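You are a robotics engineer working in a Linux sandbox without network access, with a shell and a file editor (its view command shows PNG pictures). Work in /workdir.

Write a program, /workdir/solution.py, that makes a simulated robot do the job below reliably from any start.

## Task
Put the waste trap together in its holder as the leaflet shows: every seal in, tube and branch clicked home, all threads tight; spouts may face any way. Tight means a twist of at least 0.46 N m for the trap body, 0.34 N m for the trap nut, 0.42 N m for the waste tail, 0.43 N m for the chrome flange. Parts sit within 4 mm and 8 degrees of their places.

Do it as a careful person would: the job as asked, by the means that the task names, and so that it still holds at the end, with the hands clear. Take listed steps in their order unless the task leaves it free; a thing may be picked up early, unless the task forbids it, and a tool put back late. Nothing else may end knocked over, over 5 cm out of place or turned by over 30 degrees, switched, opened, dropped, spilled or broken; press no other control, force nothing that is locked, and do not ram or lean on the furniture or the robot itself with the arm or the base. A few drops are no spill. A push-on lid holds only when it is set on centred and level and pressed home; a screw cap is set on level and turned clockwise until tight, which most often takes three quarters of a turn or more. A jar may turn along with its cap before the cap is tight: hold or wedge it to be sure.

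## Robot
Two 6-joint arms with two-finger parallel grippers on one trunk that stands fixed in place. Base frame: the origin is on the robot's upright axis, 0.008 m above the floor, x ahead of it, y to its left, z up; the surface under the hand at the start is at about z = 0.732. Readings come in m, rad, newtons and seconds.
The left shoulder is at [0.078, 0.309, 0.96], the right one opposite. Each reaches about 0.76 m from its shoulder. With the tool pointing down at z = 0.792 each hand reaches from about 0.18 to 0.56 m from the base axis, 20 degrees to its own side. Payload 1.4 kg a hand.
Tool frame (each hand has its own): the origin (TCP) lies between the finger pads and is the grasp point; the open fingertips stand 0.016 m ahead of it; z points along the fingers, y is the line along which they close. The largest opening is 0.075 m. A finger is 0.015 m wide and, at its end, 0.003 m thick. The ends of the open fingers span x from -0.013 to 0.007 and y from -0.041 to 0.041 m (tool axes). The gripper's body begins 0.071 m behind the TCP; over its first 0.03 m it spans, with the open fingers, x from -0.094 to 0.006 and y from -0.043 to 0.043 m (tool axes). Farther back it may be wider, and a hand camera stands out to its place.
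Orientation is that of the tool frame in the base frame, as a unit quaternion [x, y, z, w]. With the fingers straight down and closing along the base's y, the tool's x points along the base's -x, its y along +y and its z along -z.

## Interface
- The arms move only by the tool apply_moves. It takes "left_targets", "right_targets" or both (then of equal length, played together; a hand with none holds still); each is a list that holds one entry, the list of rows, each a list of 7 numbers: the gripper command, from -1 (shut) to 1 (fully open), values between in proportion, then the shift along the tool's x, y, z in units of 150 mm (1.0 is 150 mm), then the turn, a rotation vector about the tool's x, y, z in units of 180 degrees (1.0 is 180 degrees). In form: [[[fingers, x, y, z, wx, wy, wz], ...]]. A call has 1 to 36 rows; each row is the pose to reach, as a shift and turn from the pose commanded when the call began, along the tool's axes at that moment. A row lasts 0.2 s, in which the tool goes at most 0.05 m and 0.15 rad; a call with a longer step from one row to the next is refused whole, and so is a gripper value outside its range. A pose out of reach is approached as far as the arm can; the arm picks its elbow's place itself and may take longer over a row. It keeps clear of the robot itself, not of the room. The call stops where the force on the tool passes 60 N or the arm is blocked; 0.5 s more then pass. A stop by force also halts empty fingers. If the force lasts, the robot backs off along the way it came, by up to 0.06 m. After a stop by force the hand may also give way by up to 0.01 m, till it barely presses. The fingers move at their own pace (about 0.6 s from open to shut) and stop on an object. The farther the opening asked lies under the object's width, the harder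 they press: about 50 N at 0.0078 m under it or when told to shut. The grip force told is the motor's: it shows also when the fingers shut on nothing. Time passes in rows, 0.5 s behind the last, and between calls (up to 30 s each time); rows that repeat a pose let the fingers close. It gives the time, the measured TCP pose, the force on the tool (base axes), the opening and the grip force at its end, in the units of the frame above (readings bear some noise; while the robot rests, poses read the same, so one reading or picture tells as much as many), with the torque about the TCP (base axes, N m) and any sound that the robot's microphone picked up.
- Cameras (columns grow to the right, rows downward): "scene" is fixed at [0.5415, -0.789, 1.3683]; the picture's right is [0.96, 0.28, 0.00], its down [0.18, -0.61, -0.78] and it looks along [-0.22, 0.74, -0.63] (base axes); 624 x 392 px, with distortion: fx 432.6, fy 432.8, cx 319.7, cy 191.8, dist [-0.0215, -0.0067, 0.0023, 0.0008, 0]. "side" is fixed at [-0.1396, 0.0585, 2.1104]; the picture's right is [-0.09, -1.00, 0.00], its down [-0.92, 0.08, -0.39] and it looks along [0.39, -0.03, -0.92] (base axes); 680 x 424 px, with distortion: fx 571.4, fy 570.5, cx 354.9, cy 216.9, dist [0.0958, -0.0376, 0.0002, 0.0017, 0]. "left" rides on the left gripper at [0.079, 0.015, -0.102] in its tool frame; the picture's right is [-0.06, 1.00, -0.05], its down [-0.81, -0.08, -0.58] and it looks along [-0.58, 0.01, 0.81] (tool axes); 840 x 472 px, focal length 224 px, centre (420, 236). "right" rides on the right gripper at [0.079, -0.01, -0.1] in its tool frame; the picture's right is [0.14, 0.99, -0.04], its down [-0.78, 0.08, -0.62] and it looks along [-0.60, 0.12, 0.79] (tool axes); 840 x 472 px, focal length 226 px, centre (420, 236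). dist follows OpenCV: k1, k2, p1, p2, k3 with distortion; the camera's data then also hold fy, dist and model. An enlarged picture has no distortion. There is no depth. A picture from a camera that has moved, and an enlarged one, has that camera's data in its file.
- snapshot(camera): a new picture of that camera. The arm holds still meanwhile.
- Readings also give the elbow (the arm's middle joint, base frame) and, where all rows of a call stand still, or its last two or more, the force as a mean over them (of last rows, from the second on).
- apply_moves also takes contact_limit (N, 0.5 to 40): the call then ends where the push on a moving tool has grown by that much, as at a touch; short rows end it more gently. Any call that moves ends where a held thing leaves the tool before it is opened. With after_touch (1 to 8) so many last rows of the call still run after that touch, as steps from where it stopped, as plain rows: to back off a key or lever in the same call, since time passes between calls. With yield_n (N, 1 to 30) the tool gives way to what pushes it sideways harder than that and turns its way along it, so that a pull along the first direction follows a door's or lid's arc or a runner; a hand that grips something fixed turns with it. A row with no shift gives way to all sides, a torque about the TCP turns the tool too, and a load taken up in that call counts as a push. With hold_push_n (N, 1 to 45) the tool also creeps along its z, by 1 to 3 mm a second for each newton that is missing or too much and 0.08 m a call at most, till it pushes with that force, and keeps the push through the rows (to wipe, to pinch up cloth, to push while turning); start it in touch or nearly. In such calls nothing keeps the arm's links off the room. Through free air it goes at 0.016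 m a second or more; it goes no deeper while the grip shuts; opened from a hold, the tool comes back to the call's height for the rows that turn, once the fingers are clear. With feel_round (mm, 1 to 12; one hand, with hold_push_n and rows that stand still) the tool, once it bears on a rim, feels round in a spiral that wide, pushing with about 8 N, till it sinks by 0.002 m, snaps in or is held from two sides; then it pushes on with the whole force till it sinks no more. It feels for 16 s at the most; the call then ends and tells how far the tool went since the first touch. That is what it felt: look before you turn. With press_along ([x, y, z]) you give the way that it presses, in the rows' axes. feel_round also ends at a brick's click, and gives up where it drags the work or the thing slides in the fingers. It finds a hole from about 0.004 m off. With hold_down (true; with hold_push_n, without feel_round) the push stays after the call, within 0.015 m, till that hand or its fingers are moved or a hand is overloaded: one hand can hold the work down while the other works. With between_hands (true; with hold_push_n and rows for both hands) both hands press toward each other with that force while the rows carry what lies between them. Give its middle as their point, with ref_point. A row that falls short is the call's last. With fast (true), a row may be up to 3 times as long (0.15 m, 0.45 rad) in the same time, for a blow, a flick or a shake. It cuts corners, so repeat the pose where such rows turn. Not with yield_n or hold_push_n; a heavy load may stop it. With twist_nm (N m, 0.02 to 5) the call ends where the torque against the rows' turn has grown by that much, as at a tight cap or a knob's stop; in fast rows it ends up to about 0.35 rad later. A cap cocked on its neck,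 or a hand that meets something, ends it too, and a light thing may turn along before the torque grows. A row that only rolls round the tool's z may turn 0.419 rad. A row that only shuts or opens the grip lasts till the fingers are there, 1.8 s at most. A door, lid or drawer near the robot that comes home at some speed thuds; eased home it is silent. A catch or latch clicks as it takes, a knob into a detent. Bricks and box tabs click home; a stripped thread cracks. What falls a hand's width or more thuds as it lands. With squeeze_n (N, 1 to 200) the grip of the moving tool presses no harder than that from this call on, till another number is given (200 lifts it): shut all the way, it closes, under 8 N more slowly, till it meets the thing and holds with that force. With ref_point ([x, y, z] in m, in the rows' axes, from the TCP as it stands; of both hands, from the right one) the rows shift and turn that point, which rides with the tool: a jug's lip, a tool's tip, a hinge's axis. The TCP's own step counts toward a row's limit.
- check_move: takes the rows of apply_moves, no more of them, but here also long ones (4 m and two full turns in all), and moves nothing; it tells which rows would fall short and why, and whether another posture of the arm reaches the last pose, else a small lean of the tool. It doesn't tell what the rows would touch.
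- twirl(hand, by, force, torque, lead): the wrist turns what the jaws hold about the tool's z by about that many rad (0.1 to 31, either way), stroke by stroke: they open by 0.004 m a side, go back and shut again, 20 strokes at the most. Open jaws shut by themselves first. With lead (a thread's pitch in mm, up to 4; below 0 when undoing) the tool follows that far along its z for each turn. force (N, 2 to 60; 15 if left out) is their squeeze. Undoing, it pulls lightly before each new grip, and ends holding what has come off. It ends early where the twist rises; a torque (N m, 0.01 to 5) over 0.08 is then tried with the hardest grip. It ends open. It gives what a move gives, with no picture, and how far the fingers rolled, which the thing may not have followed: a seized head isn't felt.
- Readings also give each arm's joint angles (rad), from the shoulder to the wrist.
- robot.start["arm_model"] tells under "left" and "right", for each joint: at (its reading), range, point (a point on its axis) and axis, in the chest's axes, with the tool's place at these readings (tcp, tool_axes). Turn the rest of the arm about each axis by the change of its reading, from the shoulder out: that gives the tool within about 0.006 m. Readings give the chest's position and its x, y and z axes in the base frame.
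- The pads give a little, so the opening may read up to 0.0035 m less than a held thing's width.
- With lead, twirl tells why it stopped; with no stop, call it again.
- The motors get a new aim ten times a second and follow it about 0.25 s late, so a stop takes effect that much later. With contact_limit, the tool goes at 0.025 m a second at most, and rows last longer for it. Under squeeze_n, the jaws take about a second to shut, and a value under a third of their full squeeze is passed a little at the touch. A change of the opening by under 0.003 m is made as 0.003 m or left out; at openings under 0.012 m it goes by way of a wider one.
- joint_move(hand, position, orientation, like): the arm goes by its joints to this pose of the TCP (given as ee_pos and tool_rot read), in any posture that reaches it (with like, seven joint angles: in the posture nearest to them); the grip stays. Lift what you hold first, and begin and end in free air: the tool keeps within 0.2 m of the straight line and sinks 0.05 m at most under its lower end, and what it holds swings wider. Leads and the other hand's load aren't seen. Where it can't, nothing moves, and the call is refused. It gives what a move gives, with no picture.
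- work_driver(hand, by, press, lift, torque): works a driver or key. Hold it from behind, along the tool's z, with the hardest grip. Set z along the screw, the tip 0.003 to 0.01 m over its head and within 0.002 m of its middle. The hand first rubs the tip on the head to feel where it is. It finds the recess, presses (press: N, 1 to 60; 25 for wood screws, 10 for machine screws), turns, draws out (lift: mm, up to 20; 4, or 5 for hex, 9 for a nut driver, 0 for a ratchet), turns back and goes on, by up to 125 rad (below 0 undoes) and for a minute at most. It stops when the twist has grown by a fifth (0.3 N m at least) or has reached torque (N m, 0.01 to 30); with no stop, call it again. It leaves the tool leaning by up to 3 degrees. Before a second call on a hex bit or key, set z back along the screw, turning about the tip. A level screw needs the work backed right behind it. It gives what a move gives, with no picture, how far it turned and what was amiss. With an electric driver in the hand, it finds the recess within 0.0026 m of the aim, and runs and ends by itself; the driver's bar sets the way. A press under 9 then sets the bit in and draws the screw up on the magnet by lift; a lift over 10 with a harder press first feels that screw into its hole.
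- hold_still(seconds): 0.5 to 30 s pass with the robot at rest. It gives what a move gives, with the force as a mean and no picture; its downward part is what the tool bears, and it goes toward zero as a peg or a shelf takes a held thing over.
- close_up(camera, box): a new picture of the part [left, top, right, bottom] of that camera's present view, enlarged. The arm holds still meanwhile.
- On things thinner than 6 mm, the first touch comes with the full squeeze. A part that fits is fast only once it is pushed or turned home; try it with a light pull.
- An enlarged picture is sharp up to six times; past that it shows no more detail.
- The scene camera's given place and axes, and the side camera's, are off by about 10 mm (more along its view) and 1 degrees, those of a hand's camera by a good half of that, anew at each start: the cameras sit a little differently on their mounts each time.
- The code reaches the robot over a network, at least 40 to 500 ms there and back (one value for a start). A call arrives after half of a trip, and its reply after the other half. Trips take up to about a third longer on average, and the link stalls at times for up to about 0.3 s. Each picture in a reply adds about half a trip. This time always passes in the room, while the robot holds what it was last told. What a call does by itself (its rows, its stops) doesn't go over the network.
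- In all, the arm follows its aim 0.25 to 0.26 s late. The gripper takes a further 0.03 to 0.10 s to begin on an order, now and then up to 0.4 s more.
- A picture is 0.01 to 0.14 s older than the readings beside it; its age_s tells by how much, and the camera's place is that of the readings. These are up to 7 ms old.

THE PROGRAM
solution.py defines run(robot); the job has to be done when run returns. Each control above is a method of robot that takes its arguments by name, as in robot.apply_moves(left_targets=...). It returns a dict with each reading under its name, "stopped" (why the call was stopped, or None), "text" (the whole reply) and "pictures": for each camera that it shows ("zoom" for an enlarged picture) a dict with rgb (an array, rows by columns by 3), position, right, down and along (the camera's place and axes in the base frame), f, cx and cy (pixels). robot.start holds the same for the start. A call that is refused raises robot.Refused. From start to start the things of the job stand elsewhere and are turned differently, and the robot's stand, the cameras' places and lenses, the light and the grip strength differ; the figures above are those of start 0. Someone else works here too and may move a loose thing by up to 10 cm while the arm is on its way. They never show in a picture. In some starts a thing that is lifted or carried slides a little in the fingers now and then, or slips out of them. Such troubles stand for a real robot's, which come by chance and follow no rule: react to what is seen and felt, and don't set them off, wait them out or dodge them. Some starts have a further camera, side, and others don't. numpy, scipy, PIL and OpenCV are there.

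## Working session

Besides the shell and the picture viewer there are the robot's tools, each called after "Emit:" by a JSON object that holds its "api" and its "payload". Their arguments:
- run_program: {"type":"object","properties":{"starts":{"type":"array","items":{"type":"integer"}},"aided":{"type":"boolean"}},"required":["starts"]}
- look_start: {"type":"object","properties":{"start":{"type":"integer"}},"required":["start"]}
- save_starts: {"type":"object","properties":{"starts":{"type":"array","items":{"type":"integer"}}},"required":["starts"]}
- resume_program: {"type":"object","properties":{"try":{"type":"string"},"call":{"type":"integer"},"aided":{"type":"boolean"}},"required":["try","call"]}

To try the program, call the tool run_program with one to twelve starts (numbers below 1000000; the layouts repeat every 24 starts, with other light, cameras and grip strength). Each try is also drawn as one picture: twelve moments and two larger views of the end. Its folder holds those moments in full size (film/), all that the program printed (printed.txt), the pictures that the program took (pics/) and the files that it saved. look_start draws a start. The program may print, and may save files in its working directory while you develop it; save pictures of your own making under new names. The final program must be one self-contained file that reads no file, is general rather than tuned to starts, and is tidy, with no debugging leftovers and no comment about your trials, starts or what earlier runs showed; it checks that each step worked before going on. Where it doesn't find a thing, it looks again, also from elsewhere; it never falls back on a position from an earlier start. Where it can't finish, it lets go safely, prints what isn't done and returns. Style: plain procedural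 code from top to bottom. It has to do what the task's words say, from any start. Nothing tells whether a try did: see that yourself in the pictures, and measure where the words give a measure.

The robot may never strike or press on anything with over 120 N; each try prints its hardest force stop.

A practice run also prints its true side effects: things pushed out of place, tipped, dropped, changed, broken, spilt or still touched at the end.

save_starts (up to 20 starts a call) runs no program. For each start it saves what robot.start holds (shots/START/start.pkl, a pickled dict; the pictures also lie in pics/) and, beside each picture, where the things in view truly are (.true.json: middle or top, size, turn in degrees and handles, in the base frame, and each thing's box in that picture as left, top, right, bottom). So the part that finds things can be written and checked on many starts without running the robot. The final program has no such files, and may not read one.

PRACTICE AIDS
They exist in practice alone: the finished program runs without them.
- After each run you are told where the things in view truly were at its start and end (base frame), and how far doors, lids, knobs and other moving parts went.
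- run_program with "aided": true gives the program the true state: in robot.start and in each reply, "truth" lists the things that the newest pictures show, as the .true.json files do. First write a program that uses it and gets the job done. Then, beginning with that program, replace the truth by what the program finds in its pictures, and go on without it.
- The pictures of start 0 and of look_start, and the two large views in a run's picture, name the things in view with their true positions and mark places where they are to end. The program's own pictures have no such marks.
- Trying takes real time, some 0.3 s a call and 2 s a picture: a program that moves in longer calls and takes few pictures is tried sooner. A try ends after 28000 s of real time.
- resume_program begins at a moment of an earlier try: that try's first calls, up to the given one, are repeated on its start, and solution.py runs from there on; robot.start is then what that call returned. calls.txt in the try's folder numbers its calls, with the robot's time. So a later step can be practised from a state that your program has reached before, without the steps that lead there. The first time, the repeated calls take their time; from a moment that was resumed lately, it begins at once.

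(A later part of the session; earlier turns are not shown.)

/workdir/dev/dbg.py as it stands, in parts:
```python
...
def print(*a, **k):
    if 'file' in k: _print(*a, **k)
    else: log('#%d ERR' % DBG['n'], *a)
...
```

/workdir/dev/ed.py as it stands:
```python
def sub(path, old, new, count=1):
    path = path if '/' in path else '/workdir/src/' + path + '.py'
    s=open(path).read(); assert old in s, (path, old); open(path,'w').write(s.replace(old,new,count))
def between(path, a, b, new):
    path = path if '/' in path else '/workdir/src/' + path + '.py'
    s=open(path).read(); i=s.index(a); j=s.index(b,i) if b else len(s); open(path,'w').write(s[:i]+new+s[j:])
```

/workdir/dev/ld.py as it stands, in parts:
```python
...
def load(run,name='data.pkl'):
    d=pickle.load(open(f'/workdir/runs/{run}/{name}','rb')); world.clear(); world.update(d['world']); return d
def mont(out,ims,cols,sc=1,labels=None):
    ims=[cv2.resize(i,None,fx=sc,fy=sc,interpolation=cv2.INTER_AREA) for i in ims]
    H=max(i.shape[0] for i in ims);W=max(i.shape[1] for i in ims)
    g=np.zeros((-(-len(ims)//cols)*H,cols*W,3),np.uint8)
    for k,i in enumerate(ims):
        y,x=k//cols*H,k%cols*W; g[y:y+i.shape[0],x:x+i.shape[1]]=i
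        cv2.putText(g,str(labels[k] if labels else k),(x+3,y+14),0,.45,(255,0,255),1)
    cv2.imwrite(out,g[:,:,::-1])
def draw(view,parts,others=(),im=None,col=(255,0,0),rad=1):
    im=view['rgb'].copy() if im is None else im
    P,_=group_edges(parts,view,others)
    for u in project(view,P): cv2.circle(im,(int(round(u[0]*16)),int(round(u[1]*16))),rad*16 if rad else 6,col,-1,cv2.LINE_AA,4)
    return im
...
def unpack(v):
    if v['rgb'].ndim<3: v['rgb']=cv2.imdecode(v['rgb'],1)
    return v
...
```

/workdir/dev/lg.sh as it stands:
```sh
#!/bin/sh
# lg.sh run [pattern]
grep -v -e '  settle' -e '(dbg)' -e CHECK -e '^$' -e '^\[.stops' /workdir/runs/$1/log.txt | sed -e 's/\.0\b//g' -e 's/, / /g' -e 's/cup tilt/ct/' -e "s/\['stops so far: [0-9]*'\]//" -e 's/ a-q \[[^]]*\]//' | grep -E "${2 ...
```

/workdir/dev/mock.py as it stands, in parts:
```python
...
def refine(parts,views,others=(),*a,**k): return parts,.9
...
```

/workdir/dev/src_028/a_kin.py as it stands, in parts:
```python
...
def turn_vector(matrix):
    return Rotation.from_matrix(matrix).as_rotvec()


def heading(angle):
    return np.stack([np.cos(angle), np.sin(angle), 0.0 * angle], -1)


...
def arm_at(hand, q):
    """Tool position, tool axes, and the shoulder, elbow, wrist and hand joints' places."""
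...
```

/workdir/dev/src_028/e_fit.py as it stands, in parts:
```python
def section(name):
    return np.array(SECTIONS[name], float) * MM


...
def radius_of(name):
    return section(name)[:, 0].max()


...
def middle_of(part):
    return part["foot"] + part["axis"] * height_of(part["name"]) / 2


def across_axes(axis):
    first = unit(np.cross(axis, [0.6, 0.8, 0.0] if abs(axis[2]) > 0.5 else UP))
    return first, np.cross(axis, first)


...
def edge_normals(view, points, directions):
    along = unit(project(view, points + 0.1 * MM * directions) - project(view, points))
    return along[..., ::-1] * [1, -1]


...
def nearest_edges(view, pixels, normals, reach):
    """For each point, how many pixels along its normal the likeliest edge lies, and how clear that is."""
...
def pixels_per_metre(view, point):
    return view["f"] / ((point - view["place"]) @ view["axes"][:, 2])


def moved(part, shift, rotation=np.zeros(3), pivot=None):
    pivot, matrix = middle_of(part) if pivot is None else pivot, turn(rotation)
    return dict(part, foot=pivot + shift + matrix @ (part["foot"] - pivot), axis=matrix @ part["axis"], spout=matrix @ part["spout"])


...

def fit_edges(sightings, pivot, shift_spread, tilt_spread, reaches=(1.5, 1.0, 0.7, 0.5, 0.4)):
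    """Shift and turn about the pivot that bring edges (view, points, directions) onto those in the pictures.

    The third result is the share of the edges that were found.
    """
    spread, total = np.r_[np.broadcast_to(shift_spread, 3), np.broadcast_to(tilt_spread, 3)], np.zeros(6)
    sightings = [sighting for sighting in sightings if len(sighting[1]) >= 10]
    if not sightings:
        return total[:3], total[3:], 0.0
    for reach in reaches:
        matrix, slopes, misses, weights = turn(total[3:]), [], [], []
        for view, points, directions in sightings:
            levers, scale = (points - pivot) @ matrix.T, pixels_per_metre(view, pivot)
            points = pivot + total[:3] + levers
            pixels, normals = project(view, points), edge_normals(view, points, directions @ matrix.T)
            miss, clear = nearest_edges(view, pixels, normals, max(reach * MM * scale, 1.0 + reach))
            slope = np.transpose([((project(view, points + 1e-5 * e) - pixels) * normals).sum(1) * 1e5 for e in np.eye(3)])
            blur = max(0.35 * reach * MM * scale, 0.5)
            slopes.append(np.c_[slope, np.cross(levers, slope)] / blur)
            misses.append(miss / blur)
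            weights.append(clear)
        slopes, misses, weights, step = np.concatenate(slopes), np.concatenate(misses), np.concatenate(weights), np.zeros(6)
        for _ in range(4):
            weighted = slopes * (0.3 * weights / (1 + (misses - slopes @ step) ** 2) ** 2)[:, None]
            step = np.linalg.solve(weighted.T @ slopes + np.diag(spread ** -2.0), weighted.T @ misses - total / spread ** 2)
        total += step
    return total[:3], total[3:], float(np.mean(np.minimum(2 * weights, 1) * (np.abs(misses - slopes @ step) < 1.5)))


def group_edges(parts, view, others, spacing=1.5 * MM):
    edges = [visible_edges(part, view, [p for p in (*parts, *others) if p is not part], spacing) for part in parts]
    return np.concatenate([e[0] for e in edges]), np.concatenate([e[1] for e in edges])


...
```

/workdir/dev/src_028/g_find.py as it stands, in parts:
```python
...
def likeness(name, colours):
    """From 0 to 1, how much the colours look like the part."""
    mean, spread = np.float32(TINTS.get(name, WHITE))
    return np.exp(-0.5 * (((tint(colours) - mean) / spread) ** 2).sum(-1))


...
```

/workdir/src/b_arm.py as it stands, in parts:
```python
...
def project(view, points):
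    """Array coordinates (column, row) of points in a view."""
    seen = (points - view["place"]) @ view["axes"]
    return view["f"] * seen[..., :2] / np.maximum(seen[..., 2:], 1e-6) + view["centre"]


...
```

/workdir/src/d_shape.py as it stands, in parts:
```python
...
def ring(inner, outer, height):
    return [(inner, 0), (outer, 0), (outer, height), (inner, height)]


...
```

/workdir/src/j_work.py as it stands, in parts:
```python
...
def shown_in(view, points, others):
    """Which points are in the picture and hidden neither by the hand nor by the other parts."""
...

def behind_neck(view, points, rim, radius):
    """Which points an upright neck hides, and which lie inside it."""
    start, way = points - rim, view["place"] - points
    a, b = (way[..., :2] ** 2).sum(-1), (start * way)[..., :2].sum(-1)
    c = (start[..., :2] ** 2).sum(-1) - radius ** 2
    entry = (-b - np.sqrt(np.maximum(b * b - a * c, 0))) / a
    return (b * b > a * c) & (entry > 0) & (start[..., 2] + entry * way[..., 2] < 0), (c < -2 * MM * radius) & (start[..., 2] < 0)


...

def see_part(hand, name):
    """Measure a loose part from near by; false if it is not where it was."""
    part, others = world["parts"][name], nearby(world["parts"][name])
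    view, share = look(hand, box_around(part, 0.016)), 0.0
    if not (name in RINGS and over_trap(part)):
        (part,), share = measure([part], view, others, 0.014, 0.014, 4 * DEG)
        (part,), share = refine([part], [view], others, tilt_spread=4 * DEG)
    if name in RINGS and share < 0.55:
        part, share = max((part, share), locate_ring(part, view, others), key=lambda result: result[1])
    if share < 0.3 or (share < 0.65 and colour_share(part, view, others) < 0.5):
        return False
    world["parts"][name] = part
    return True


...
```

View /workdir/dev/a.png

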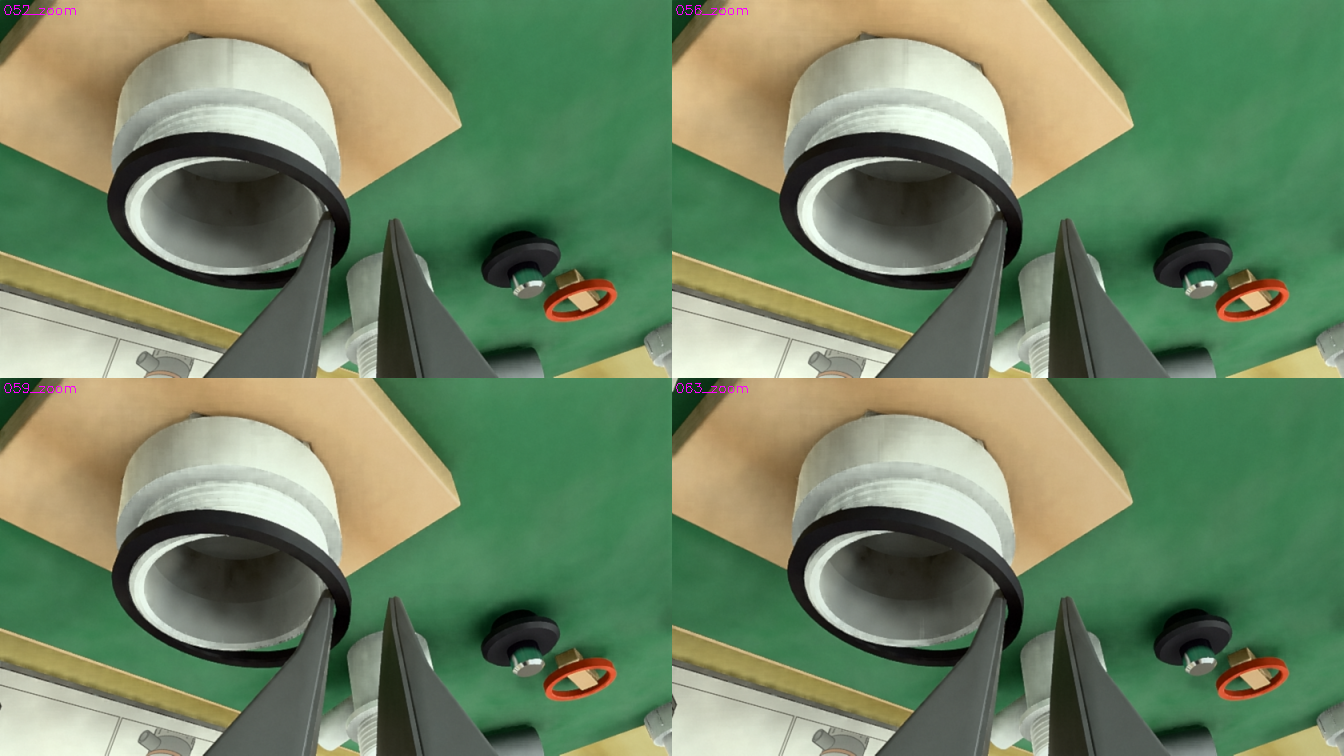

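```bash
cd /workdir && for s in 0 15; do echo == $s; sh dev/lg.sh 031_start$s . 150 | awk "/PICK black/{c++} c==2" > /tmp/x; head -3 /tmp/x; grep -m1 -B4 -A2 -E 'ct[0-9][0-9]' /tmp/x; done; for s in 12 13 16; do echo == $s; awk "/PICK dip/{c++} c==2||c==3" runs/031_start$s/log.txt | cut -c1-120; done; echo; awk "/PICK red/{c++} c==2||c==4" runs/031_start16/log.txt | cut -c1-120
```

```text
== 0
#48 PICK black cup seal right lean 20 1 t 59
#59 picked gap 3.8 off [-3.3 0.5 -0] [0.5 -4 -0]
#61 joint [-0.3 1 25.9] 7 F [1 0 -0] ax [-0.9 -0.9] T [-5 2 16] t8 ct44
#48 PICK black cup seal right lean 20 1 t 59
#59 picked gap 3.8 off [-3.3 0.5 -0] [0.5 -4 -0]
#61 joint [-0.3 1 25.9] 7 F [1 0 -0] ax [-0.9 -0.9] T [-5 2 16] t8 ct44
#67 joint [1.4 2.7 6.8] 7 F [0 -1 2] ax [-0.9 -0.9] T [-3 3 -3] t8 ct45
#72 joint [1.3 1.9 7.5] 7 F [1 0 2] ax [-0.9 -0.9] T [-2 2 -3] t8 ct45
== 15
#113 PICK black cup seal left lean 20 -1 t 247
#124 picked gap 4.9 off [-0.4 0.2 1.3] [4.8 2.3 -1.5]
#126 joint [0.7 -1.3 29.9] 7 F [-2 0 -1] ax [0.1 0.5] T [3 -3 -6] t8 ct32
#113 PICK black cup seal left lean 20 -1 t 247
#124 picked gap 4.9 off [-0.4 0.2 1.3] [4.8 2.3 -1.5]
#126 joint [0.7 -1.3 29.9] 7 F [-2 0 -1] ax [0.1 0.5] T [3 -3 -6] t8 ct32
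#132 joint [-0.4 -1.2 8.4] 7 F [-2 0 2] ax [0.1 0.5] T [3 -4 -6] t8 ct31
#137 joint [0 -1.3 8.7] 7 F [-2 0 4] ax [0.1 0.5] T [3 -4 -6] t7 ct31
== 12
#150 PICK dip tube left lean 52 0 t 324
  settle 6 [0.8, 0.4, 5.9] [1.5, 0.2, 4.2]
#160 ERR Mishap: the grasp missed the dip tube.
#160 PICK dip tube left lean 52 0 t 338
  settle 6 [2.7, 0.0, 4.9] [2.1, -0.0, 4.5]
#170 ERR Mishap: the grasp missed the dip tube.
== 13
#189 PICK dip tube left lean -45 0 t 408
  settle 7 [-0.7, -8.2, 6.8] [2.3, -0.2, 6.3]
#200 ERR Mishap: the grasp missed the dip tube.
#200 PICK dip tube left lean -40 0 t 430
  settle 7 [2.2, -9.1, 11.6] [3.2, -0.6, 6.6]
#211 ERR Mishap: the grasp missed the dip tube.
== 16
#144 PICK dip tube left lean -45 0 t 317
  settle 6 [0.8, -0.9, 3.9] [2.1, -0.2, 4.1]
#154 ERR Mishap: the grasp missed the dip tube.
#154 PICK dip tube left lean -45 0 t 331
  settle 6 [0.4, 0.9, 4.2] [2.5, 0.4, 4.3]
#164 ERR Mishap: the grasp missed the dip tube.

#245 PICK red pipe seal left lean 20 1 t 448
  settle 7 [2.4, 0.5, 9.2] [2.4, 0.7, 8.9]
#256 ERR Mishap: the grasp missed the red pipe seal.
#266 PICK red pipe seal left lean 15 -1 t 484
  settle 6 [3.1, 0.6, 6.8] [3.7, -0.2, 5.9]
#276 ERR Mishap: the grasp missed the red pipe seal.
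```

```bash
cd /workdir && sed -n 120,250p src/g_find.py; cat src/i_survey.py; for r in runs/02[5-9]_*; do echo $r $(ls $r/m 2>/dev/null | wc -l); done
```

```text
def tint(colours):
    """Red against green, blue against green, and brightness, all as logarithms."""
    red, green, blue = np.moveaxis(np.log(np.float32(colours) + 10), -1, 0)
    return np.stack([np.clip(red - green, -1.0, 1.3), np.maximum(blue - green, -1.2), green], -1)


def likeness(name, colours):
    """From 0 to 1, how much the colours look like the part."""
    mean, spread = np.float32(TINTS.get(name, WHITE))
    return np.exp(-0.5 * (((tint(colours) - mean) / spread) ** 2).sum(-1))


def colour_match(name, views, points):
    return np.mean([likeness(name, sample(view, view["rgb"], points)) for view in views], axis=0)


def points_within(part):
    cache = world.setdefault("within", {})
    if part["name"] not in cache:
        points = np.random.default_rng(0).uniform([-0.03, -0.03, 0], [0.03, 0.03, 0.07], (30000, 3))
        cache[part["name"]] = points[inside_part(solid(part["name"], np.zeros(3)), points)][:120]
    return part["foot"] + cache[part["name"]] @ [*across_axes(part["axis"]), part["axis"]]


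def edge_match(part, views, shifts):
    """For each shift of a part, how well its edges cover those in the views."""
    total = np.zeros(len(shifts))
    for view in views:
        if "maps" not in view:
            view["maps"] = np.stack([np.int8(127 * one) for one in edge_maps(view, 1.0)], -1)
        points, directions = visible_edges(part, view, spacing=3 * MM)
        if len(points):
            total += sample(view, view["maps"], points + shifts[:, None], direction_bins(view, points, directions)).mean(1) / 127
    return total / len(views)


def judge(part, views, step=CELL):
    """Shift a guess to where it fits best, and score it by its rims, its other edges and its colour."""
    steps = step * np.arange(-3, 4)
    shifts = np.stack(np.meshgrid(steps, steps, [-2 * MM, 0, 2 * MM]), -1).reshape(-1, 3)
    edges = edge_match(part, views, shifts)
    part = moved(part, shifts[edges.argmax()])
    colour = colour_match(part["name"], views, points_within(part)).mean()
    return dict(part, score=(part.get("rims", 3 * edges.max()) + 3 * edges.max()) * colour)


def board_height():
    return world["board"]["centre"][2]


def beyond_board(points):
    """How far points lie outside the board's outline; negative inside."""
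    offset = (points - world["board"]["centre"]) @ world["board"]["axes"]
    return (np.abs(offset[..., :2]) - BOARD_HALF).max(-1)


def standing_guesses(feet, views, area, flipped=False):
    guesses = []
    for (name, z), scores in zip(feet, standing_scores(views, area, feet, flipped)):
        ranked = []
        for place, rims in peaks(scores, area, 40):
            guess = dict(solid(name, [*place, z + flipped * height_of(name)], -UP if flipped else UP), rims=rims)
            near = best_views(views, guess, 6)
            if near and beyond_board(guess["foot"]) < 0.04:
                ranked.append((rims * colour_match(name, near, points_within(guess)).mean(), guess, near))
        guesses += [judge(guess, near) for _, guess, near in sorted(ranked, key=lambda entry: -entry[0])[:6]]
    return guesses


def lying_guesses(name, views, area, known):
    """Guesses for a part that lies on its side, where its colour shows and no known part is."""
    cells = cell_places(area, board_height() + radius_of(name))
    match = sum(weight * colour_match(name, [view], cells) for view, weight in zip(views, view_weights(views, area, cells[0, 0, 2])))
    match *= beyond_board(cells) < 0.03
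    for shape in (shape for part in known for shape in cylinders_of(part)):
        match *= cylinder_distance(cells, *shape) > 3 * MM
    guesses = []
    for place, _ in peaks(cv2.GaussianBlur(np.float32(match), (0, 0), 8), area, 5):
        middle = np.r_[place, cells[0, 0, 2]]
        angles = np.arange(0, 180 if name == "dip tube" else 360, 12) * DEG
        tries = [solid(name, middle - axis * height_of(name) / 2, axis) for axis in heading(angles)]
        near = best_views(views, tries[0], 5)
        if near:
            best = max((judge(guess, near, 2 * CELL) for guess in tries), key=lambda guess: guess["score"])
            tries = [moved(best, along * best["axis"], UP * angle * DEG) for angle in (-8, -4, 0, 4, 8) for along in (-0.008, 0, 0.008)]
            guesses.append(max((judge(guess, near) for guess in tries), key=lambda guess: guess["score"]))
    return guesses


def share_out(guesses, known):
    """Choose among the guesses so that each part has its own place and the scores add up highest."""
    def same_place(one, other):
        return np.linalg.norm((middle_of(one) - middle_of(other))[:2]) < 0.033

    sites, names = [], sorted({guess["name"] for guess in guesses})
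    for guess in sorted(guesses, key=lambda guess: -guess["score"]):
        if not any(same_place(guess, part) for part in known):
            site = next((site for site in sites if same_place(guess, next(iter(site.values())))), None)
            if site is None:
                sites.append(site := {})
            site.setdefault(guess["name"], guess)
    scores = np.reshape([site[name]["score"] if name in site else 0 for site in sites for name in names], (len(sites), len(names)))
    return [sites[i][names[j]] for i, j in zip(*linear_sum_assignment(-scores)) if scores[i, j] > 0.08]


def with_spout(part, views):
    """Add the direction of a part's spout: the one in which all views show its colour."""
    views, (first, second) = best_views(views, part, 6), across_axes(part["axis"])
    if part["name"] not in SPOUTS or not views:
        return part
    height, radius, reach = SPOUTS[part["name"]]
    angles = np.arange(0, 360, 5)[:, None] * DEG
    ways = np.cos(angles) * first + np.sin(angles) * second
    points = np.array([part["foot"] + far * ways + (height + up * radius) * part["axis"] + aside * radius * np.cross(part["axis"], ways)
                       for far in np.linspace(0.032, reach - 0.002, 5) for aside, up in ((0, 0), (-0.7, 0), (0.7, 0), (0, 0.7), (0, -0.7))])
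    match = np.sort([colour_match(part["name"], [view], points) for view in views], axis=0)[:4].mean((0, 1))
    return dict(part, spout=ways[ndimage.gaussian_filter1d(match, 1, mode="wrap").argmax()])


def find_parts(views):
    area = world["board"]["area"]
    feet = [(name, board_height() + BAR_HEIGHT * (name in RINGS)) for name in SECTIONS if name != "dip tube"]
    parts = [with_spout(part, views) for part in share_out(standing_guesses(feet, views, area), [])]
    parts += share_out(lying_guesses("dip tube", views, area, parts), parts)
    world["parts"] = {part["name"]: part for part in parts}
    world["bars"] = [part for part in parts if part["name"] in RINGS]


# ---------------------------------------------------------------- the survey

def survey():
    """Look over the board with both hands, calibrate the arms from these pictures, and find the parts."""
    views = []
    for hand in HANDS:
        go(hand, [park_joints(hand)], gap=0.05)
    for hand in HANDS:
        mounted = False
        for pose in SURVEY_POSES:
            go(hand, [survey_joints(hand, pose)], rest=2)
            views.append(look(hand))
            if not mounted:
                fingers = finger_edges(hand, true_joints(hand), 0.085)[0]
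                mounted = calibrate_mount(look(hand, np.r_[fingers, fingers + 0.02 * true_pose(hand)[1][:, 2]]))
        go(hand, [park_joints(hand)])
    calibrate([locate_camera(view) for view in views])
    find_board(views)
    find_parts(views)
    board = world["board"]
    for hand in HANDS:
        for far in (0.11, -0.09):
            spot, taken = board["centre"] + board["axes"] @ [far, 0.32 * SIDE[hand], 0], []
            for _ in range(2):
                taken += view_from_above(hand, spot, taken)
            views += taken
    calibrate(views)
    find_board(views)
    find_parts(views)
    return views


def find_again(name, views, area):
    """Find a part that has been moved or has fallen, whichever way up it is now."""
    others = [part for other, part in world["parts"].items() if other != name]
    feet = [(name, board_height() + raised) for raised in ((0, BAR_HEIGHT) if name in RINGS else (0,))]
    guesses = standing_guesses(feet, views, area)
    if name not in EITHER_WAY_UP:
        guesses += [dict(guess, score=0.9 * guess["score"]) for guess in standing_guesses(feet, views, area, flipped=True)]
    if name not in RINGS:
        guesses += [dict(guess, score=0.9 * guess["score"]) for guess in lying_guesses(name, views, area, others)]
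    log('  guesses', [(r1(g['foot'], 1e3, 0), r1(g['axis']), round(float(g['score']), 2)) for g in sorted(guesses, key=lambda g: -g['score'])[:4]])
    return [with_spout(part, views) for part in share_out(guesses, others) if part["score"] > 0.2]


def check_trap(name):
    """Look with one hand, then with the other, whether a part is on the trap."""
    for hand in HANDS:
        (cost, spin), load = min(((fitting_spin(hand, load), load) for load in ways_to_hold(name, range(20, 61, 10))),
                                 key=lambda option: option[0][0] + option[1]["lean"])
        if cost < np.inf:
            take_turn(hand)
            travel(hand, joints_holding(hand, load, rim_for(name) + 0.04 * UP, spin), FULL_GAP, rest=1)
            if see_on_trap(hand, name):
                return True
            del world["parts"][name]
    return False


def search(name):
    """Look for a part, first round its last known place, then all over the board."""
    board, last = world["board"], world["parts"].pop(name, None)
    spots = [board["centre"] + board["axes"] @ [far, aside, 0] for aside in (-0.3, -0.15, 0.15, 0.3) for far in (-0.08, 0.09)]
    if last and name in SEATS and over_trap(last) and check_trap(name):
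        return
    if last:
        spots = [np.r_[last["foot"][:2], board_height()], *sorted(spots, key=lambda spot: np.linalg.norm(spot - last["foot"]))]
    for spot in spots:
        hand, views = nearest_hand(spot), []
        for _ in range(3):
            views += view_from_above(hand, spot, views)
        dbg_views(views)
        for part in find_again(name, views, np.array([spot[:2] - 0.15, spot[:2] + 0.15])) if views else []:
            world["parts"][name] = part
            world["missing"].discard(name)
            return
    raise RuntimeError(f"the {name} is nowhere to be seen")
runs/025_start0 19
runs/025_start1 33
runs/025_start2 22
runs/025_start3 35
runs/025_start5 43
runs/026_start0 0
runs/026_start3 0
runs/027_start0 31
runs/027_start1 18
runs/027_start2 74
runs/027_start3 70
runs/027_start5 18
runs/028_start0 149
runs/028_start1 42
runs/028_start2 63
runs/028_start3 143
runs/028_start5 143
runs/029_start1 98
```

```bash
cd /workdir && cat dev/ed.py && python - <<'E'
exec(open('/workdir/dev/ed.py').read())
between('j_work','def behind_neck(','def see_part(','''def ring_outline(part, view, others):
    """Points on a ring's outline in a view, and their directions; the edges' normals point away from the ring."""
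    corners, (first, second) = section(part["name"]), across_axes(part["axis"])
    angles = np.arange(60)[:, None] * np.pi / 30
    out = np.cos(angles) * first + np.sin(angles) * second
    points, directions = part["foot"] + corners[:, :1, None] * out + corners[:, 1:, None] * part["axis"], np.cross(part["axis"], out)
    across = (project(view, points) * edge_normals(view, points.mean(0), directions)).sum(-1)
    points = np.r_[points[across.argmax(0), range(60)], points[across.argmin(0), range(60)]]
    shown = shown_in(view, points, [part, *others])
    return points[shown], np.r_[directions, -directions][shown]


def colour_steps(view, pixels, normals, reach):
    """For each point, how many pixels along its normal the ring's colour ends, and how clearly."""
    width = 8
    steps = np.arange(-np.ceil(2 * reach) - width, np.ceil(2 * reach) + width) / 2 + 0.25
    match = cv2.remap(view["match"], np.float32(pixels[:, None] + steps[:, None] * normals[:, None]), None, cv2.INTER_LINEAR)
    means = np.lib.stride_tricks.sliding_window_view(match, width, axis=1).mean(-1)
    clear, places = np.maximum(means[:, :-width] - means[:, width:], 0), steps[width - 1:-width] + 0.25
    best = (clear * np.exp(-0.4 * (places / reach) ** 2)).argmax(1)
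    return places[best], clear[range(len(best)), best] ** 2


def locate_ring(guesses, view, others):
    """Fit a ring to the outline of its colour, starting from each guess. Returns the best fit and the share of its outline found."""
    match = likeness(guesses[0]["name"], cv2.GaussianBlur(view["rgb"], (0, 0), 0.8))
    view, found = dict(view, match=match ** 2 / (match ** 2 + 0.2 ** 2)), []
    for part in guesses:
        for reaches in ((4, 2.5), (2.5, 1.5), (1, 0.6)):
            outline = ring_outline(part, view, others)
            shift, rotation, share = fit_edges([(view, *outline)], middle_of(part), 4 * MM, 10 * DEG, reaches, colour_steps)
            part = moved(part, shift, rotation)
        found.append((part, share * len(outline[0]) / (len(outline[0]) + 15)))
    part, share = max(found, key=lambda result: result[1])
    return refine([part], [view], others, 1 * MM, 2 * DEG, reaches=(0.5, 0.4))[0][0], share


def tilted_about(part, tilt):
    """A ring as it is, and tilted to four sides."""
    return [part] + [moved(part, 0, sign * tilt * axis) for axis in across_axes(part["axis"]) for sign in (-1, 1)]


''')
sub('e_fit','reaches=(1.5, 1.0, 0.7, 0.5, 0.4)):','reaches=(1.5, 1.0, 0.7, 0.5, 0.4), finder=nearest_edges):')
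sub('e_fit','miss, clear = nearest_edges(view,','miss, clear = finder(view,')
E
cat > dev/rb.py <<'E'
# ring benchmark
exec(open('/workdir/dev/ld.py').read())
def cases():
    for run in sorted(glob.glob('/workdir/runs/02[5789]_*')+glob.glob('/workdir/runs/03[1-9]_*')):
        cks=sorted(glob.glob(run+'/ck*.pkl'))+glob.glob('/workdir/dev/sv/%s.pkl'%run.split('start')[-1])
        if not cks: continue
        world.update(pickle.load(open(cks[0],'rb'))[1]); g={}
        for f in sorted(glob.glob(run+'/m/*.pkl'),key=lambda f:int(f.split('_')[-1][:-4])): g.setdefault(int(os.path.basename(f).split('_')[0]),[]).append(f)
        for n,fs in g.items():
            ds=[pickle.load(open(f,'rb')) for f in fs[:3]]
            r=[i for i,d in enumerate(ds) if len(d['after'])==1 and d['after'][0]['name'] in RINGS]
            if not r: continue
            d=ds[r[0]]; name=d['after'][0]['name']
            s=[i for i,e in enumerate(ds) if any(p['name']==SEATS[name][0] for p in e['after'])]
            yield run.split('/')[-1],n,name,'clean' if not s else 'held' if r[0]<s[0] else 'trap',d,ds[s[0]]['after'] if s else None
def terr(d,part,st):
    T=d['truth']; base=[p for p in st if p['name']==SEATS[part['name']][0]][0]; t=T[base['name']]; c=np.array(t['centre'])
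    if base['name'] in SPOUTS: c=c-heading(t['yaw']*DEG)*(t['size'][0]-t['size'][1])/2
    return (middle_of(part)-middle_of(base)-(T[part['name']]['centre']-c))/MM
def crop(v,r,oth,size=(420,260)):
    u=project(v,r['foot']); k=size[0]/(3.0*radius_of(r['name'])*pixels_per_metre(v,r['foot']))
    w=dict(v,f=v['f']*k,centre=(v['centre']-u)*k+np.array(size)/2,rgb=cv2.warpAffine(v['rgb'],np.c_[k*np.eye(2),np.array(size)/2-k*u],size,flags=cv2.INTER_CUBIC))
    return draw(w,[r],oth,col=(0,255,255),rad=0)
if __name__=='__main__':
    E={};bad=[];load=None;t0=time.time()
    for run,n,name,kind,d,st in cases():
        if kind=='trap': load=None; continue
        v=unpack(d['view']); P,A,_=arm_at(v['hand'],v['q'])
        prior=d['before'][0] if kind=='clean' or not load or load['name']!=name else moved(load,P,turn_vector(A),np.zeros(3))
        oth=d['others']
        part,share=locate_ring(tilted_about(prior,10*DEG),v,oth); load=moved(part,-P,turn_vector(A.T),P)
        e=terr(d,part,st) if st else np.zeros(3); e0=terr(d,d['after'][0],st) if st else np.zeros(3)
        E.setdefault((run,name.split()[0],kind),[]).append([np.linalg.norm(e),np.linalg.norm(e0),share])
        if np.linalg.norm(e)>2.2 or share<.3: bad.append((crop(v,part,oth),'%s:%d %.1f %.2f'%(run,n,np.linalg.norm(e),share)))
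    for k,x in E.items():
        x=np.array(x)
        if k[2]=='held': print(k[0],k[1],len(x),'new %.1f %.1f old %.1f %.1f share %.2f'%(x[:,0].mean(),x[:,0].max(),x[:,1].mean(),x[:,1].max(),x[:,2].min()))
    print(len(bad),time.time()-t0); bad=bad[::len(bad)//12+1]
    if bad: mont('/workdir/dev/a.png',[b[0] for b in bad],3,1,[b[1] for b in bad])
E
python dev/rb.py
```

```text
def sub(path, old, new, count=1):
    path = path if '/' in path else '/workdir/src/' + path + '.py'
    s=open(path).read(); assert old in s, (path, old); open(path,'w').write(s.replace(old,new,count))
def between(path, a, b, new):
    path = path if '/' in path else '/workdir/src/' + path + '.py'
    s=open(path).read(); i=s.index(a); j=s.index(b,i) if b else len(s); open(path,'w').write(s[:i]+new+s[j:])
025_start0 black 4 new 1.2 1.4 old 1.3 1.4 share 0.56
025_start1 black 10 new 1.5 2.4 old 1.5 2.2 share 0.53
025_start2 black 9 new 1.6 2.4 old 1.6 2.4 share 0.35
025_start3 black 11 new 0.9 1.5 old 0.8 1.5 share 0.46
025_start5 black 18 new 1.5 5.1 old 2.1 8.1 share 0.42
027_start0 black 3 new 1.1 1.7 old 1.1 1.6 share 0.53
027_start1 black 3 new 2.2 3.0 old 2.0 2.5 share 0.51
027_start2 black 3 new 2.0 2.2 old 2.0 2.2 share 0.36
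027_start3 black 4 new 0.9 1.2 old 0.9 1.2 share 0.52
027_start5 black 3 new 2.0 2.5 old 1.6 1.9 share 0.55
028_start0 black 6 new 1.6 2.0 old 1.5 1.9 share 0.57
028_start0 red 5 new 1.8 2.4 old 1.5 2.0 share 0.62
028_start0 yellow 17 new 2.4 6.6 old 2.0 3.6 share 0.28
028_start2 black 6 new 1.4 1.8 old 1.4 1.7 share 0.41
028_start3 black 5 new 0.9 1.6 old 0.9 1.5 share 0.49
028_start3 red 9 new 2.3 3.4 old 2.1 3.1 share 0.57
028_start3 yellow 24 new 2.6 5.3 old 2.4 6.3 share 0.11
028_start5 yellow 5 new 4.1 5.6 old 2.0 2.8 share 0.24
028_start5 blue 5 new 2.9 3.9 old 3.6 8.9 share 0.53
029_start1 red 29 new 1.7 4.8 old 5.9 10.3 share 0.40
029_start1 yellow 4 new 1.1 1.6 old 1.3 1.9 share 0.13
031_start0 black 56 new 9.5 23.6 old 9.2 22.8 share 0.56
031_start1 black 33 new 1.7 2.9 old 9.4 15.3 share 0.53
031_start1 red 4 new 1.9 2.2 old 4.5 6.2 share 0.42
031_start1 yellow 3 new 1.4 1.8 old 4.9 5.3 share 0.15
031_start12 black 5 new 1.9 2.6 old 1.8 2.3 share 0.68
031_start13 black 8 new 1.5 1.9 old 1.5 2.5 share 0.61
031_start14 black 12 new 1.6 2.0 old 1.8 2.9 share 0.62
031_start14 red 8 new 5.4 8.1 old 16.7 21.9 share 0.53
031_start14 yellow 6 new 2.7 5.0 old 5.4 7.6 share 0.14
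031_start15 black 26 new 9.6 41.7 old 11.5 39.4 share 0.30
031_start16 black 6 new 1.1 1.8 old 1.1 1.8 share 0.63
031_start16 red 6 new 1.2 2.2 old 4.3 5.7 share 0.68
031_start2 black 11 new 1.5 2.9 old 1.6 2.9 share 0.41
031_start3 black 6 new 0.8 1.2 old 1.1 2.7 share 0.52
031_start5 black 17 new 1.5 3.1 old 4.9 11.3 share 0.52
187 43.58944535255432
```

View /workdir/dev/a.png

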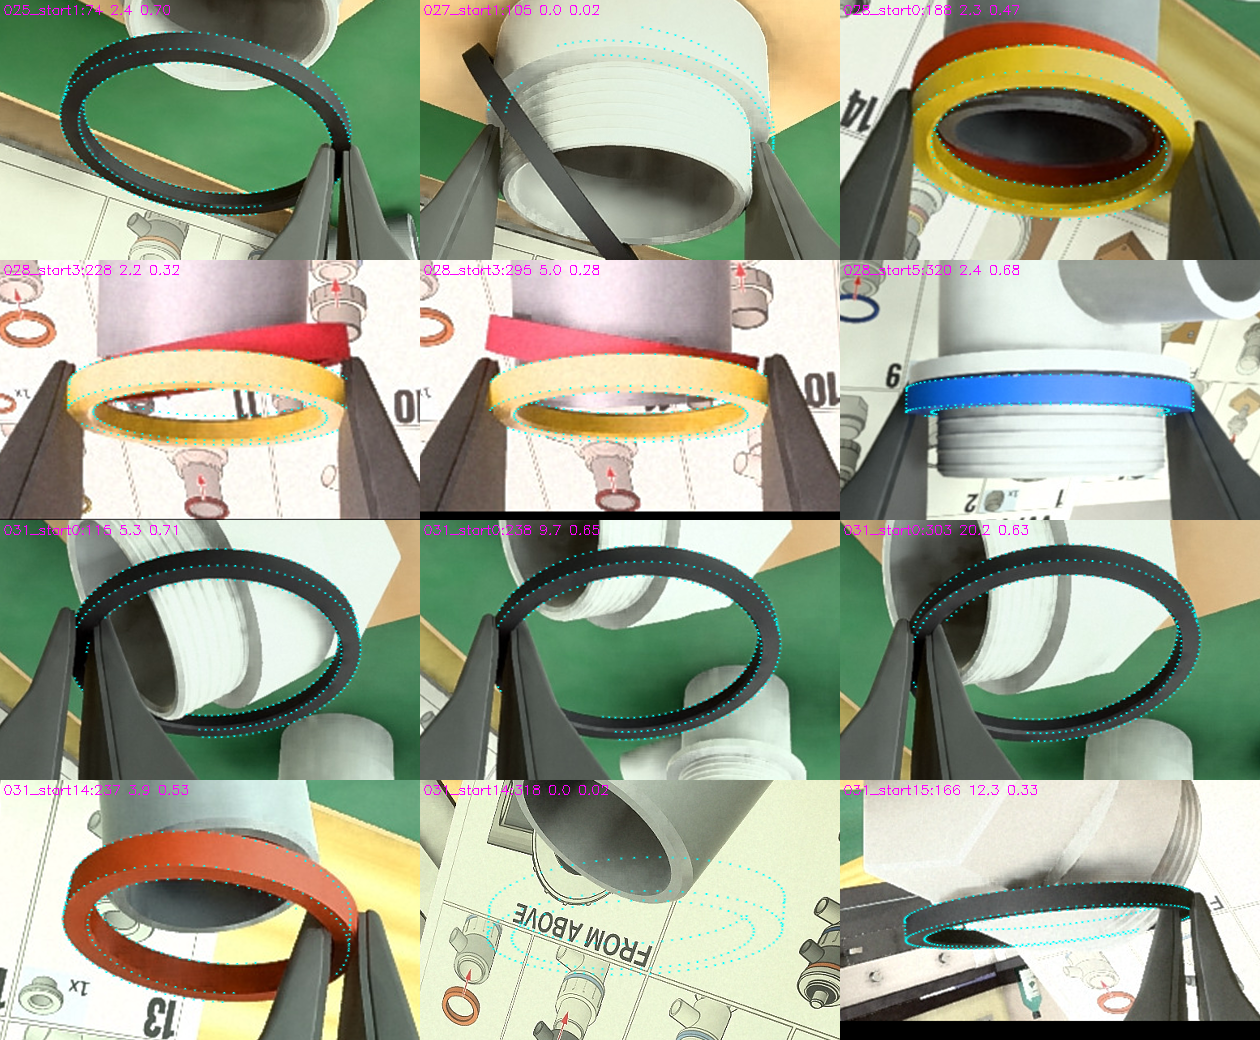

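```bash
cd /workdir && cat dev/prof.py | head -60; cat > dev/t16.py <<'E'
__name__='x'; exec(open('/workdir/dev/rb.py').read())
ims=[]
for run,n,name,kind,d,st in cases():
    if (run,n) in (('031_start14',234),('031_start14',245),('028_start0',188),('031_start16',223)):
        v=unpack(d['view']); u=project(v,st[-1]['foot']+.05*UP if st[-1]['name']=='dip tube' else st[-2]['foot']+.05*UP); k=1.6; size=(600,520)
        w=dict(v,f=v['f']*k,centre=(v['centre']-u)*k+np.array(size)/2,rgb=cv2.warpAffine(v['rgb'],np.c_[k*np.eye(2),np.array(size)/2-k*u],size,flags=cv2.INTER_CUBIC))
        ims.append(draw(w,st,d['after'],rad=0))
mont('dev/a.png',ims,2,1)
E
python dev/t16.py
```

```text
# joint fit of section dimensions: equal radii / heights are tied
def fit_sections(names,items,fixed_r={},iters=(1.5,1.2,1.0,.7,.5,.4,.4),rs=1.,tilt=1.):
    """items: list of [view, parts(list, rigid), others]"""
    base={n:np.array(SECTIONS[n],float) for n in names}; var=[]
    for n in names:
        b=base[n]
        var+=[(n,0,v) for v in sorted(set(b[:,0])) if v>0]+[(n,1,v) for v in sorted(set(b[:,1])) if 0<v<b[:,1].max()]
    x=np.zeros(len(var)); sp=np.array([.02 if (n,v) in fixed_r and k==0 else rs for n,k,v in var])
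    def setx(x):
        for n in names:
            b=base[n].copy()
            for (m,k,v),dx in zip(var,x):
                if m==n: b[base[n][:,k]==v,k]+=dx
            SECTIONS[n]=[tuple(r) for r in b]
        world.pop('filled',None)
    for reach in iters:
        H=np.diag(sp**-2.); g=-x/sp**2; Q=[]
        for it in items:
            view,parts,others=it; world[view['hand']]=view.get('w',world.get(view['hand']))
            parts,q=refine(parts,[view],others,tilt_spread=tilt*DEG,reaches=(reach,reach)); it[1]=parts; Q.append(q)
            A=[];B=[];r=[];w=[]
            for p in parts:
                P,Dr=visible_edges(p,view,[o for o in(*parts,*others) if o is not p])
                if len(P)<5: continue
                sc=pixels_per_metre(view,middle_of(p)); px=project(view,P); nr=edge_normals(view,P,Dr)
                miss,clear=nearest_edges(view,px,nr,max(reach*MM*sc,1.5)); bl=max(.35*reach*MM*sc,.5)
                S=np.transpose([((project(view,P+1e-5*e)-px)*nr).sum(1)*1e5 for e in np.eye(3)])
                o=P-p['foot']; hh=o@p['axis']; rad=o-hh[:,None]*p['axis']; rr=np.linalg.norm(rad,axis=1); rim=np.abs(Dr@p['axis'])<.5
                Bm=np.zeros((len(P),len(var)))
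                for j,((n,k,v),dx) in enumerate(zip(var,x)):
                    if n!=p['name']: continue
                    if k==0: Bm[:,j]=(np.abs(rr/MM-v-dx)<1e-4)*(S*unit(rad)).sum(1)*MM
                    else: Bm[:,j]=(np.abs(hh/MM-v-dx)<1e-4)*rim*(S@p['axis'])*MM
                A.append(np.c_[S,np.cross(P-middle_of(parts[-1]),S)]/bl);B.append(Bm/bl);r.append(miss/bl);w.append(.3*clear/(1+(miss/bl)**2))
            if not A: continue
            A,B,r,w=map(np.concatenate,(A,B,r,w))
            Haa=A.T@(A*w[:,None])+np.diag(np.r_[[5*MM]*3,[tilt*DEG]*3]**-2.); Hab=A.T@(B*w[:,None]); K=np.linalg.solve(Haa,Hab)
            H+=B.T@(B*w[:,None])-Hab.T@K; g+=B.T@(w*r)-K.T@(A.T@(w*r))
        x=x+np.linalg.solve(H,g); setx(x)
    sd=np.sqrt(np.diag(np.linalg.inv(H)))
    for n in names: print('  ',n,' '.join('%s%.1f>%.2f(%.2f)'%('rz'[k],v,v+dx,s) for (m,k,v),dx,s in zip(var,x,sd) if m==n))
    print('     q',np.round(Q,2))
```

View /workdir/dev/a.png

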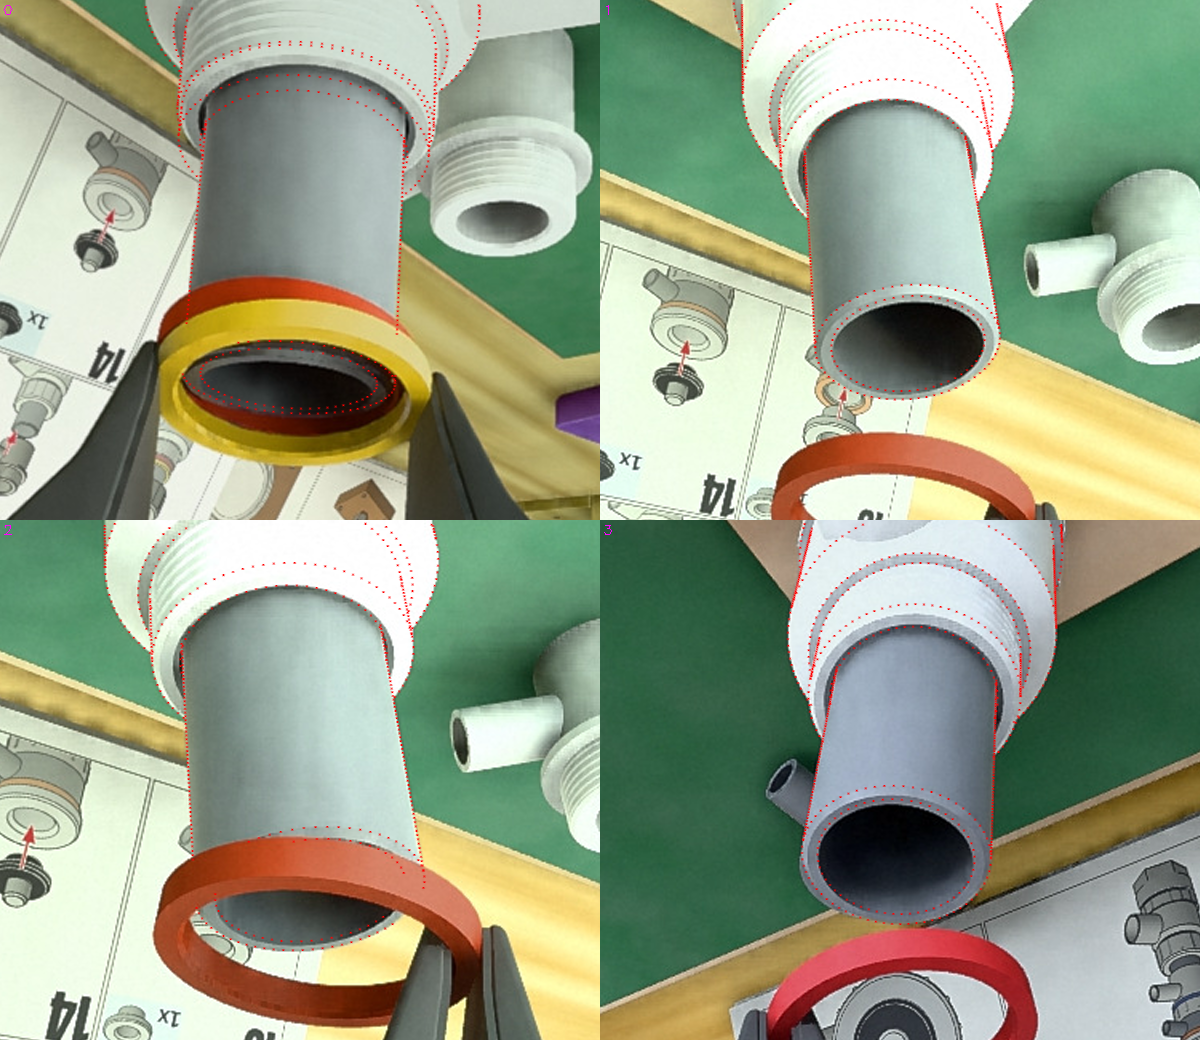

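```bash
cd /workdir && cat > dev/t17.py <<'E'
exec(open('/workdir/dev/ld.py').read())
idx={}
for run in sorted(glob.glob('runs/0[123]*')):
    for f in sorted(glob.glob(run+'/m/*.pkl')):
        d=pickle.load(open(f,'rb'))
        if 'after' in d and d['share']>.3: idx.setdefault(tuple(p['name'] for p in d['after']),[]).append((f,round(d['share'],2),round(pixels_per_metre(d['view'],d['after'][-1]['foot'])/1e3,1),len(d['others'])))
pickle.dump(idx,open('dev/idx.pkl','wb'))
for k,v in idx.items(): print(k,len(v),len({x[0].split('/')[1].split('_')[1] for x in v}))
E
python dev/t17.py; ls runs | head -40 | tr '\n' ' '; grep -l fit_sections dev/*.py
```

```text
('black cup seal',) 412 10
('waste tail',) 21 2
('orange sink seal',) 2 1
('red pipe seal',) 100 5
('yellow slip ring',) 116 5
('blue washer',) 12 2
('trap cup',) 279 10
('trap body',) 259 10
('trap cup', 'black cup seal') 137 10
('dip tube',) 176 9
('trap cup', 'black cup seal', 'trap body') 23 7
('trap body', 'dip tube') 74 6
('trap body', 'dip tube', 'red pipe seal') 50 4
('trap nut',) 32 3
('trap body', 'dip tube', 'red pipe seal', 'yellow slip ring') 14 2
('hose branch',) 31 2
('trap body', 'dip tube', 'red pipe seal', 'yellow slip ring', 'trap nut') 5 1
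('trap cup', 'trap body') 16 2
('trap body', 'dip tube', 'yellow slip ring') 8 1
('trap body', 'dip tube', 'yellow slip ring', 'trap nut') 7 1
('dip tube', 'yellow slip ring', 'trap nut', 'hose branch') 6 1
('dip tube', 'yellow slip ring', 'trap nut', 'hose branch', 'blue washer') 13 1
003_start0 005_start0 006_start0 006_start2 007_start0 007_start16 008_start0 008_start1 008_start10 008_start11 008_start2 008_start3 008_start4 008_start5 008_start6 008_start7 008_start8 008_start9 009_start0 010_start0 011_start0 012_start0 013_start0 014_start0 015_start0 016_start0 017_start0 017_start1 017_start2 018_start0 019_start1 020_start0 021_start0 022_start0 023_start0 024_start0 025_start0 025_start1 025_start2 025_start3 dev/f2.py
dev/prof.py
```

```bash
cd /workdir && cat > dev/t18.py <<'E'
exec(open('/workdir/dev/ld.py').read())
idx=pickle.load(open('dev/idx.pkl','rb')); ims=[];lab=[]
world.update(pickle.load(open('dev/sv/0.pkl','rb'))[1])
for name,ks in (('trap body',(0,1)),('trap nut',(0,1)),('hose branch',(0,1)),('waste tail',(0,1)),('blue washer',(0,))):
    L=sorted([x for x in idx[(name,)] if x[1]>.45],key=lambda x:-x[2]); seen=[]
    for x in L:
        s=x[0].split('/')[1].split('_')[1]
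        if s in seen or len(seen)>=len(ks): continue
        seen.append(s); d=pickle.load(open(x[0],'rb')); v=unpack(d['view']); p=d['after'][0]; size=(500,430)
        u=project(v,middle_of(p)); k=size[0]/((.085 if name=='trap body' else .07 if name=='hose branch' else .06)*pixels_per_metre(v,middle_of(p)))
        w=dict(v,f=v['f']*k,centre=(v['centre']-u)*k+np.array(size)/2,rgb=cv2.warpAffine(v['rgb'],np.c_[k*np.eye(2),np.array(size)/2-k*u],size,flags=cv2.INTER_CUBIC))
        im=w['rgb'].copy()
        for q in project(w,group_edges([p],w,d['others'],3*MM)[0]): cv2.circle(im,(int(round(q[0]*16)),int(round(q[1]*16))),8,(255,0,0),-1,cv2.LINE_AA,4)
        ims.append(im); lab.append(x[0][5:])
mont('dev/a.png',ims,3,1,lab)
E
python dev/t18.py; cat dev/f2.py | head -30
```

```text
exec(open('ld.py').read()); exec(open('prof.py').read())
SECTIONS['trap cup']=[(0,17),(29.5,17),(29.5,38),(25.3,38),(25.3,52),(22,52),(22,20),(0,20)]
SECTIONS['trap body']=[(25.5, 0), (29.3, 0), (29.3, 15), (27.5, 16), (27.5, 48), (22.5, 52), (20, 52), (20, 65), (16.5, 65),(16.5, 30)]
SECTIONS['basin stopper']=[(0, 0), (12, 0), (12, 8), (19, 8), (19, 12), (7, 15), (7, 26), (5.5, 27.5), (0, 27.5)]
SECTIONS['chrome flange']=[(12, 0), (15, 0), (15, 22), (29, 22), (29, 26.5), (27.5, 28), (15.2, 28), (12, 25.5)]
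V={}
for run in('007_start16','007_start0'):
  d=load(run)
  for v in d['close']:
    if v['name'] in('fingers','dip tube'): continue
    p=tsolid(d['truth'][v['name']]); g,q=measure([p],v,sideways=12*MM,depth=10*MM,tilt_spread=.3*DEG)
    V.setdefault(v['name'],[]).append([v,g,[]])
ims=[]
for n,items in V.items():
    fit_sections([n],items,fixed_r={(n,max(r for r,z in SECTIONS[n]))},tilt=.2)
    if 'seal' in n or 'ring' in n or 'washer' in n: continue
    ims+=[draw(items[k][0],items[k][1],rad=0)[:,190:650] for k in((0,2) if n!='chrome flange' else (1,3))]
mont('a.png',ims,4,1)
```

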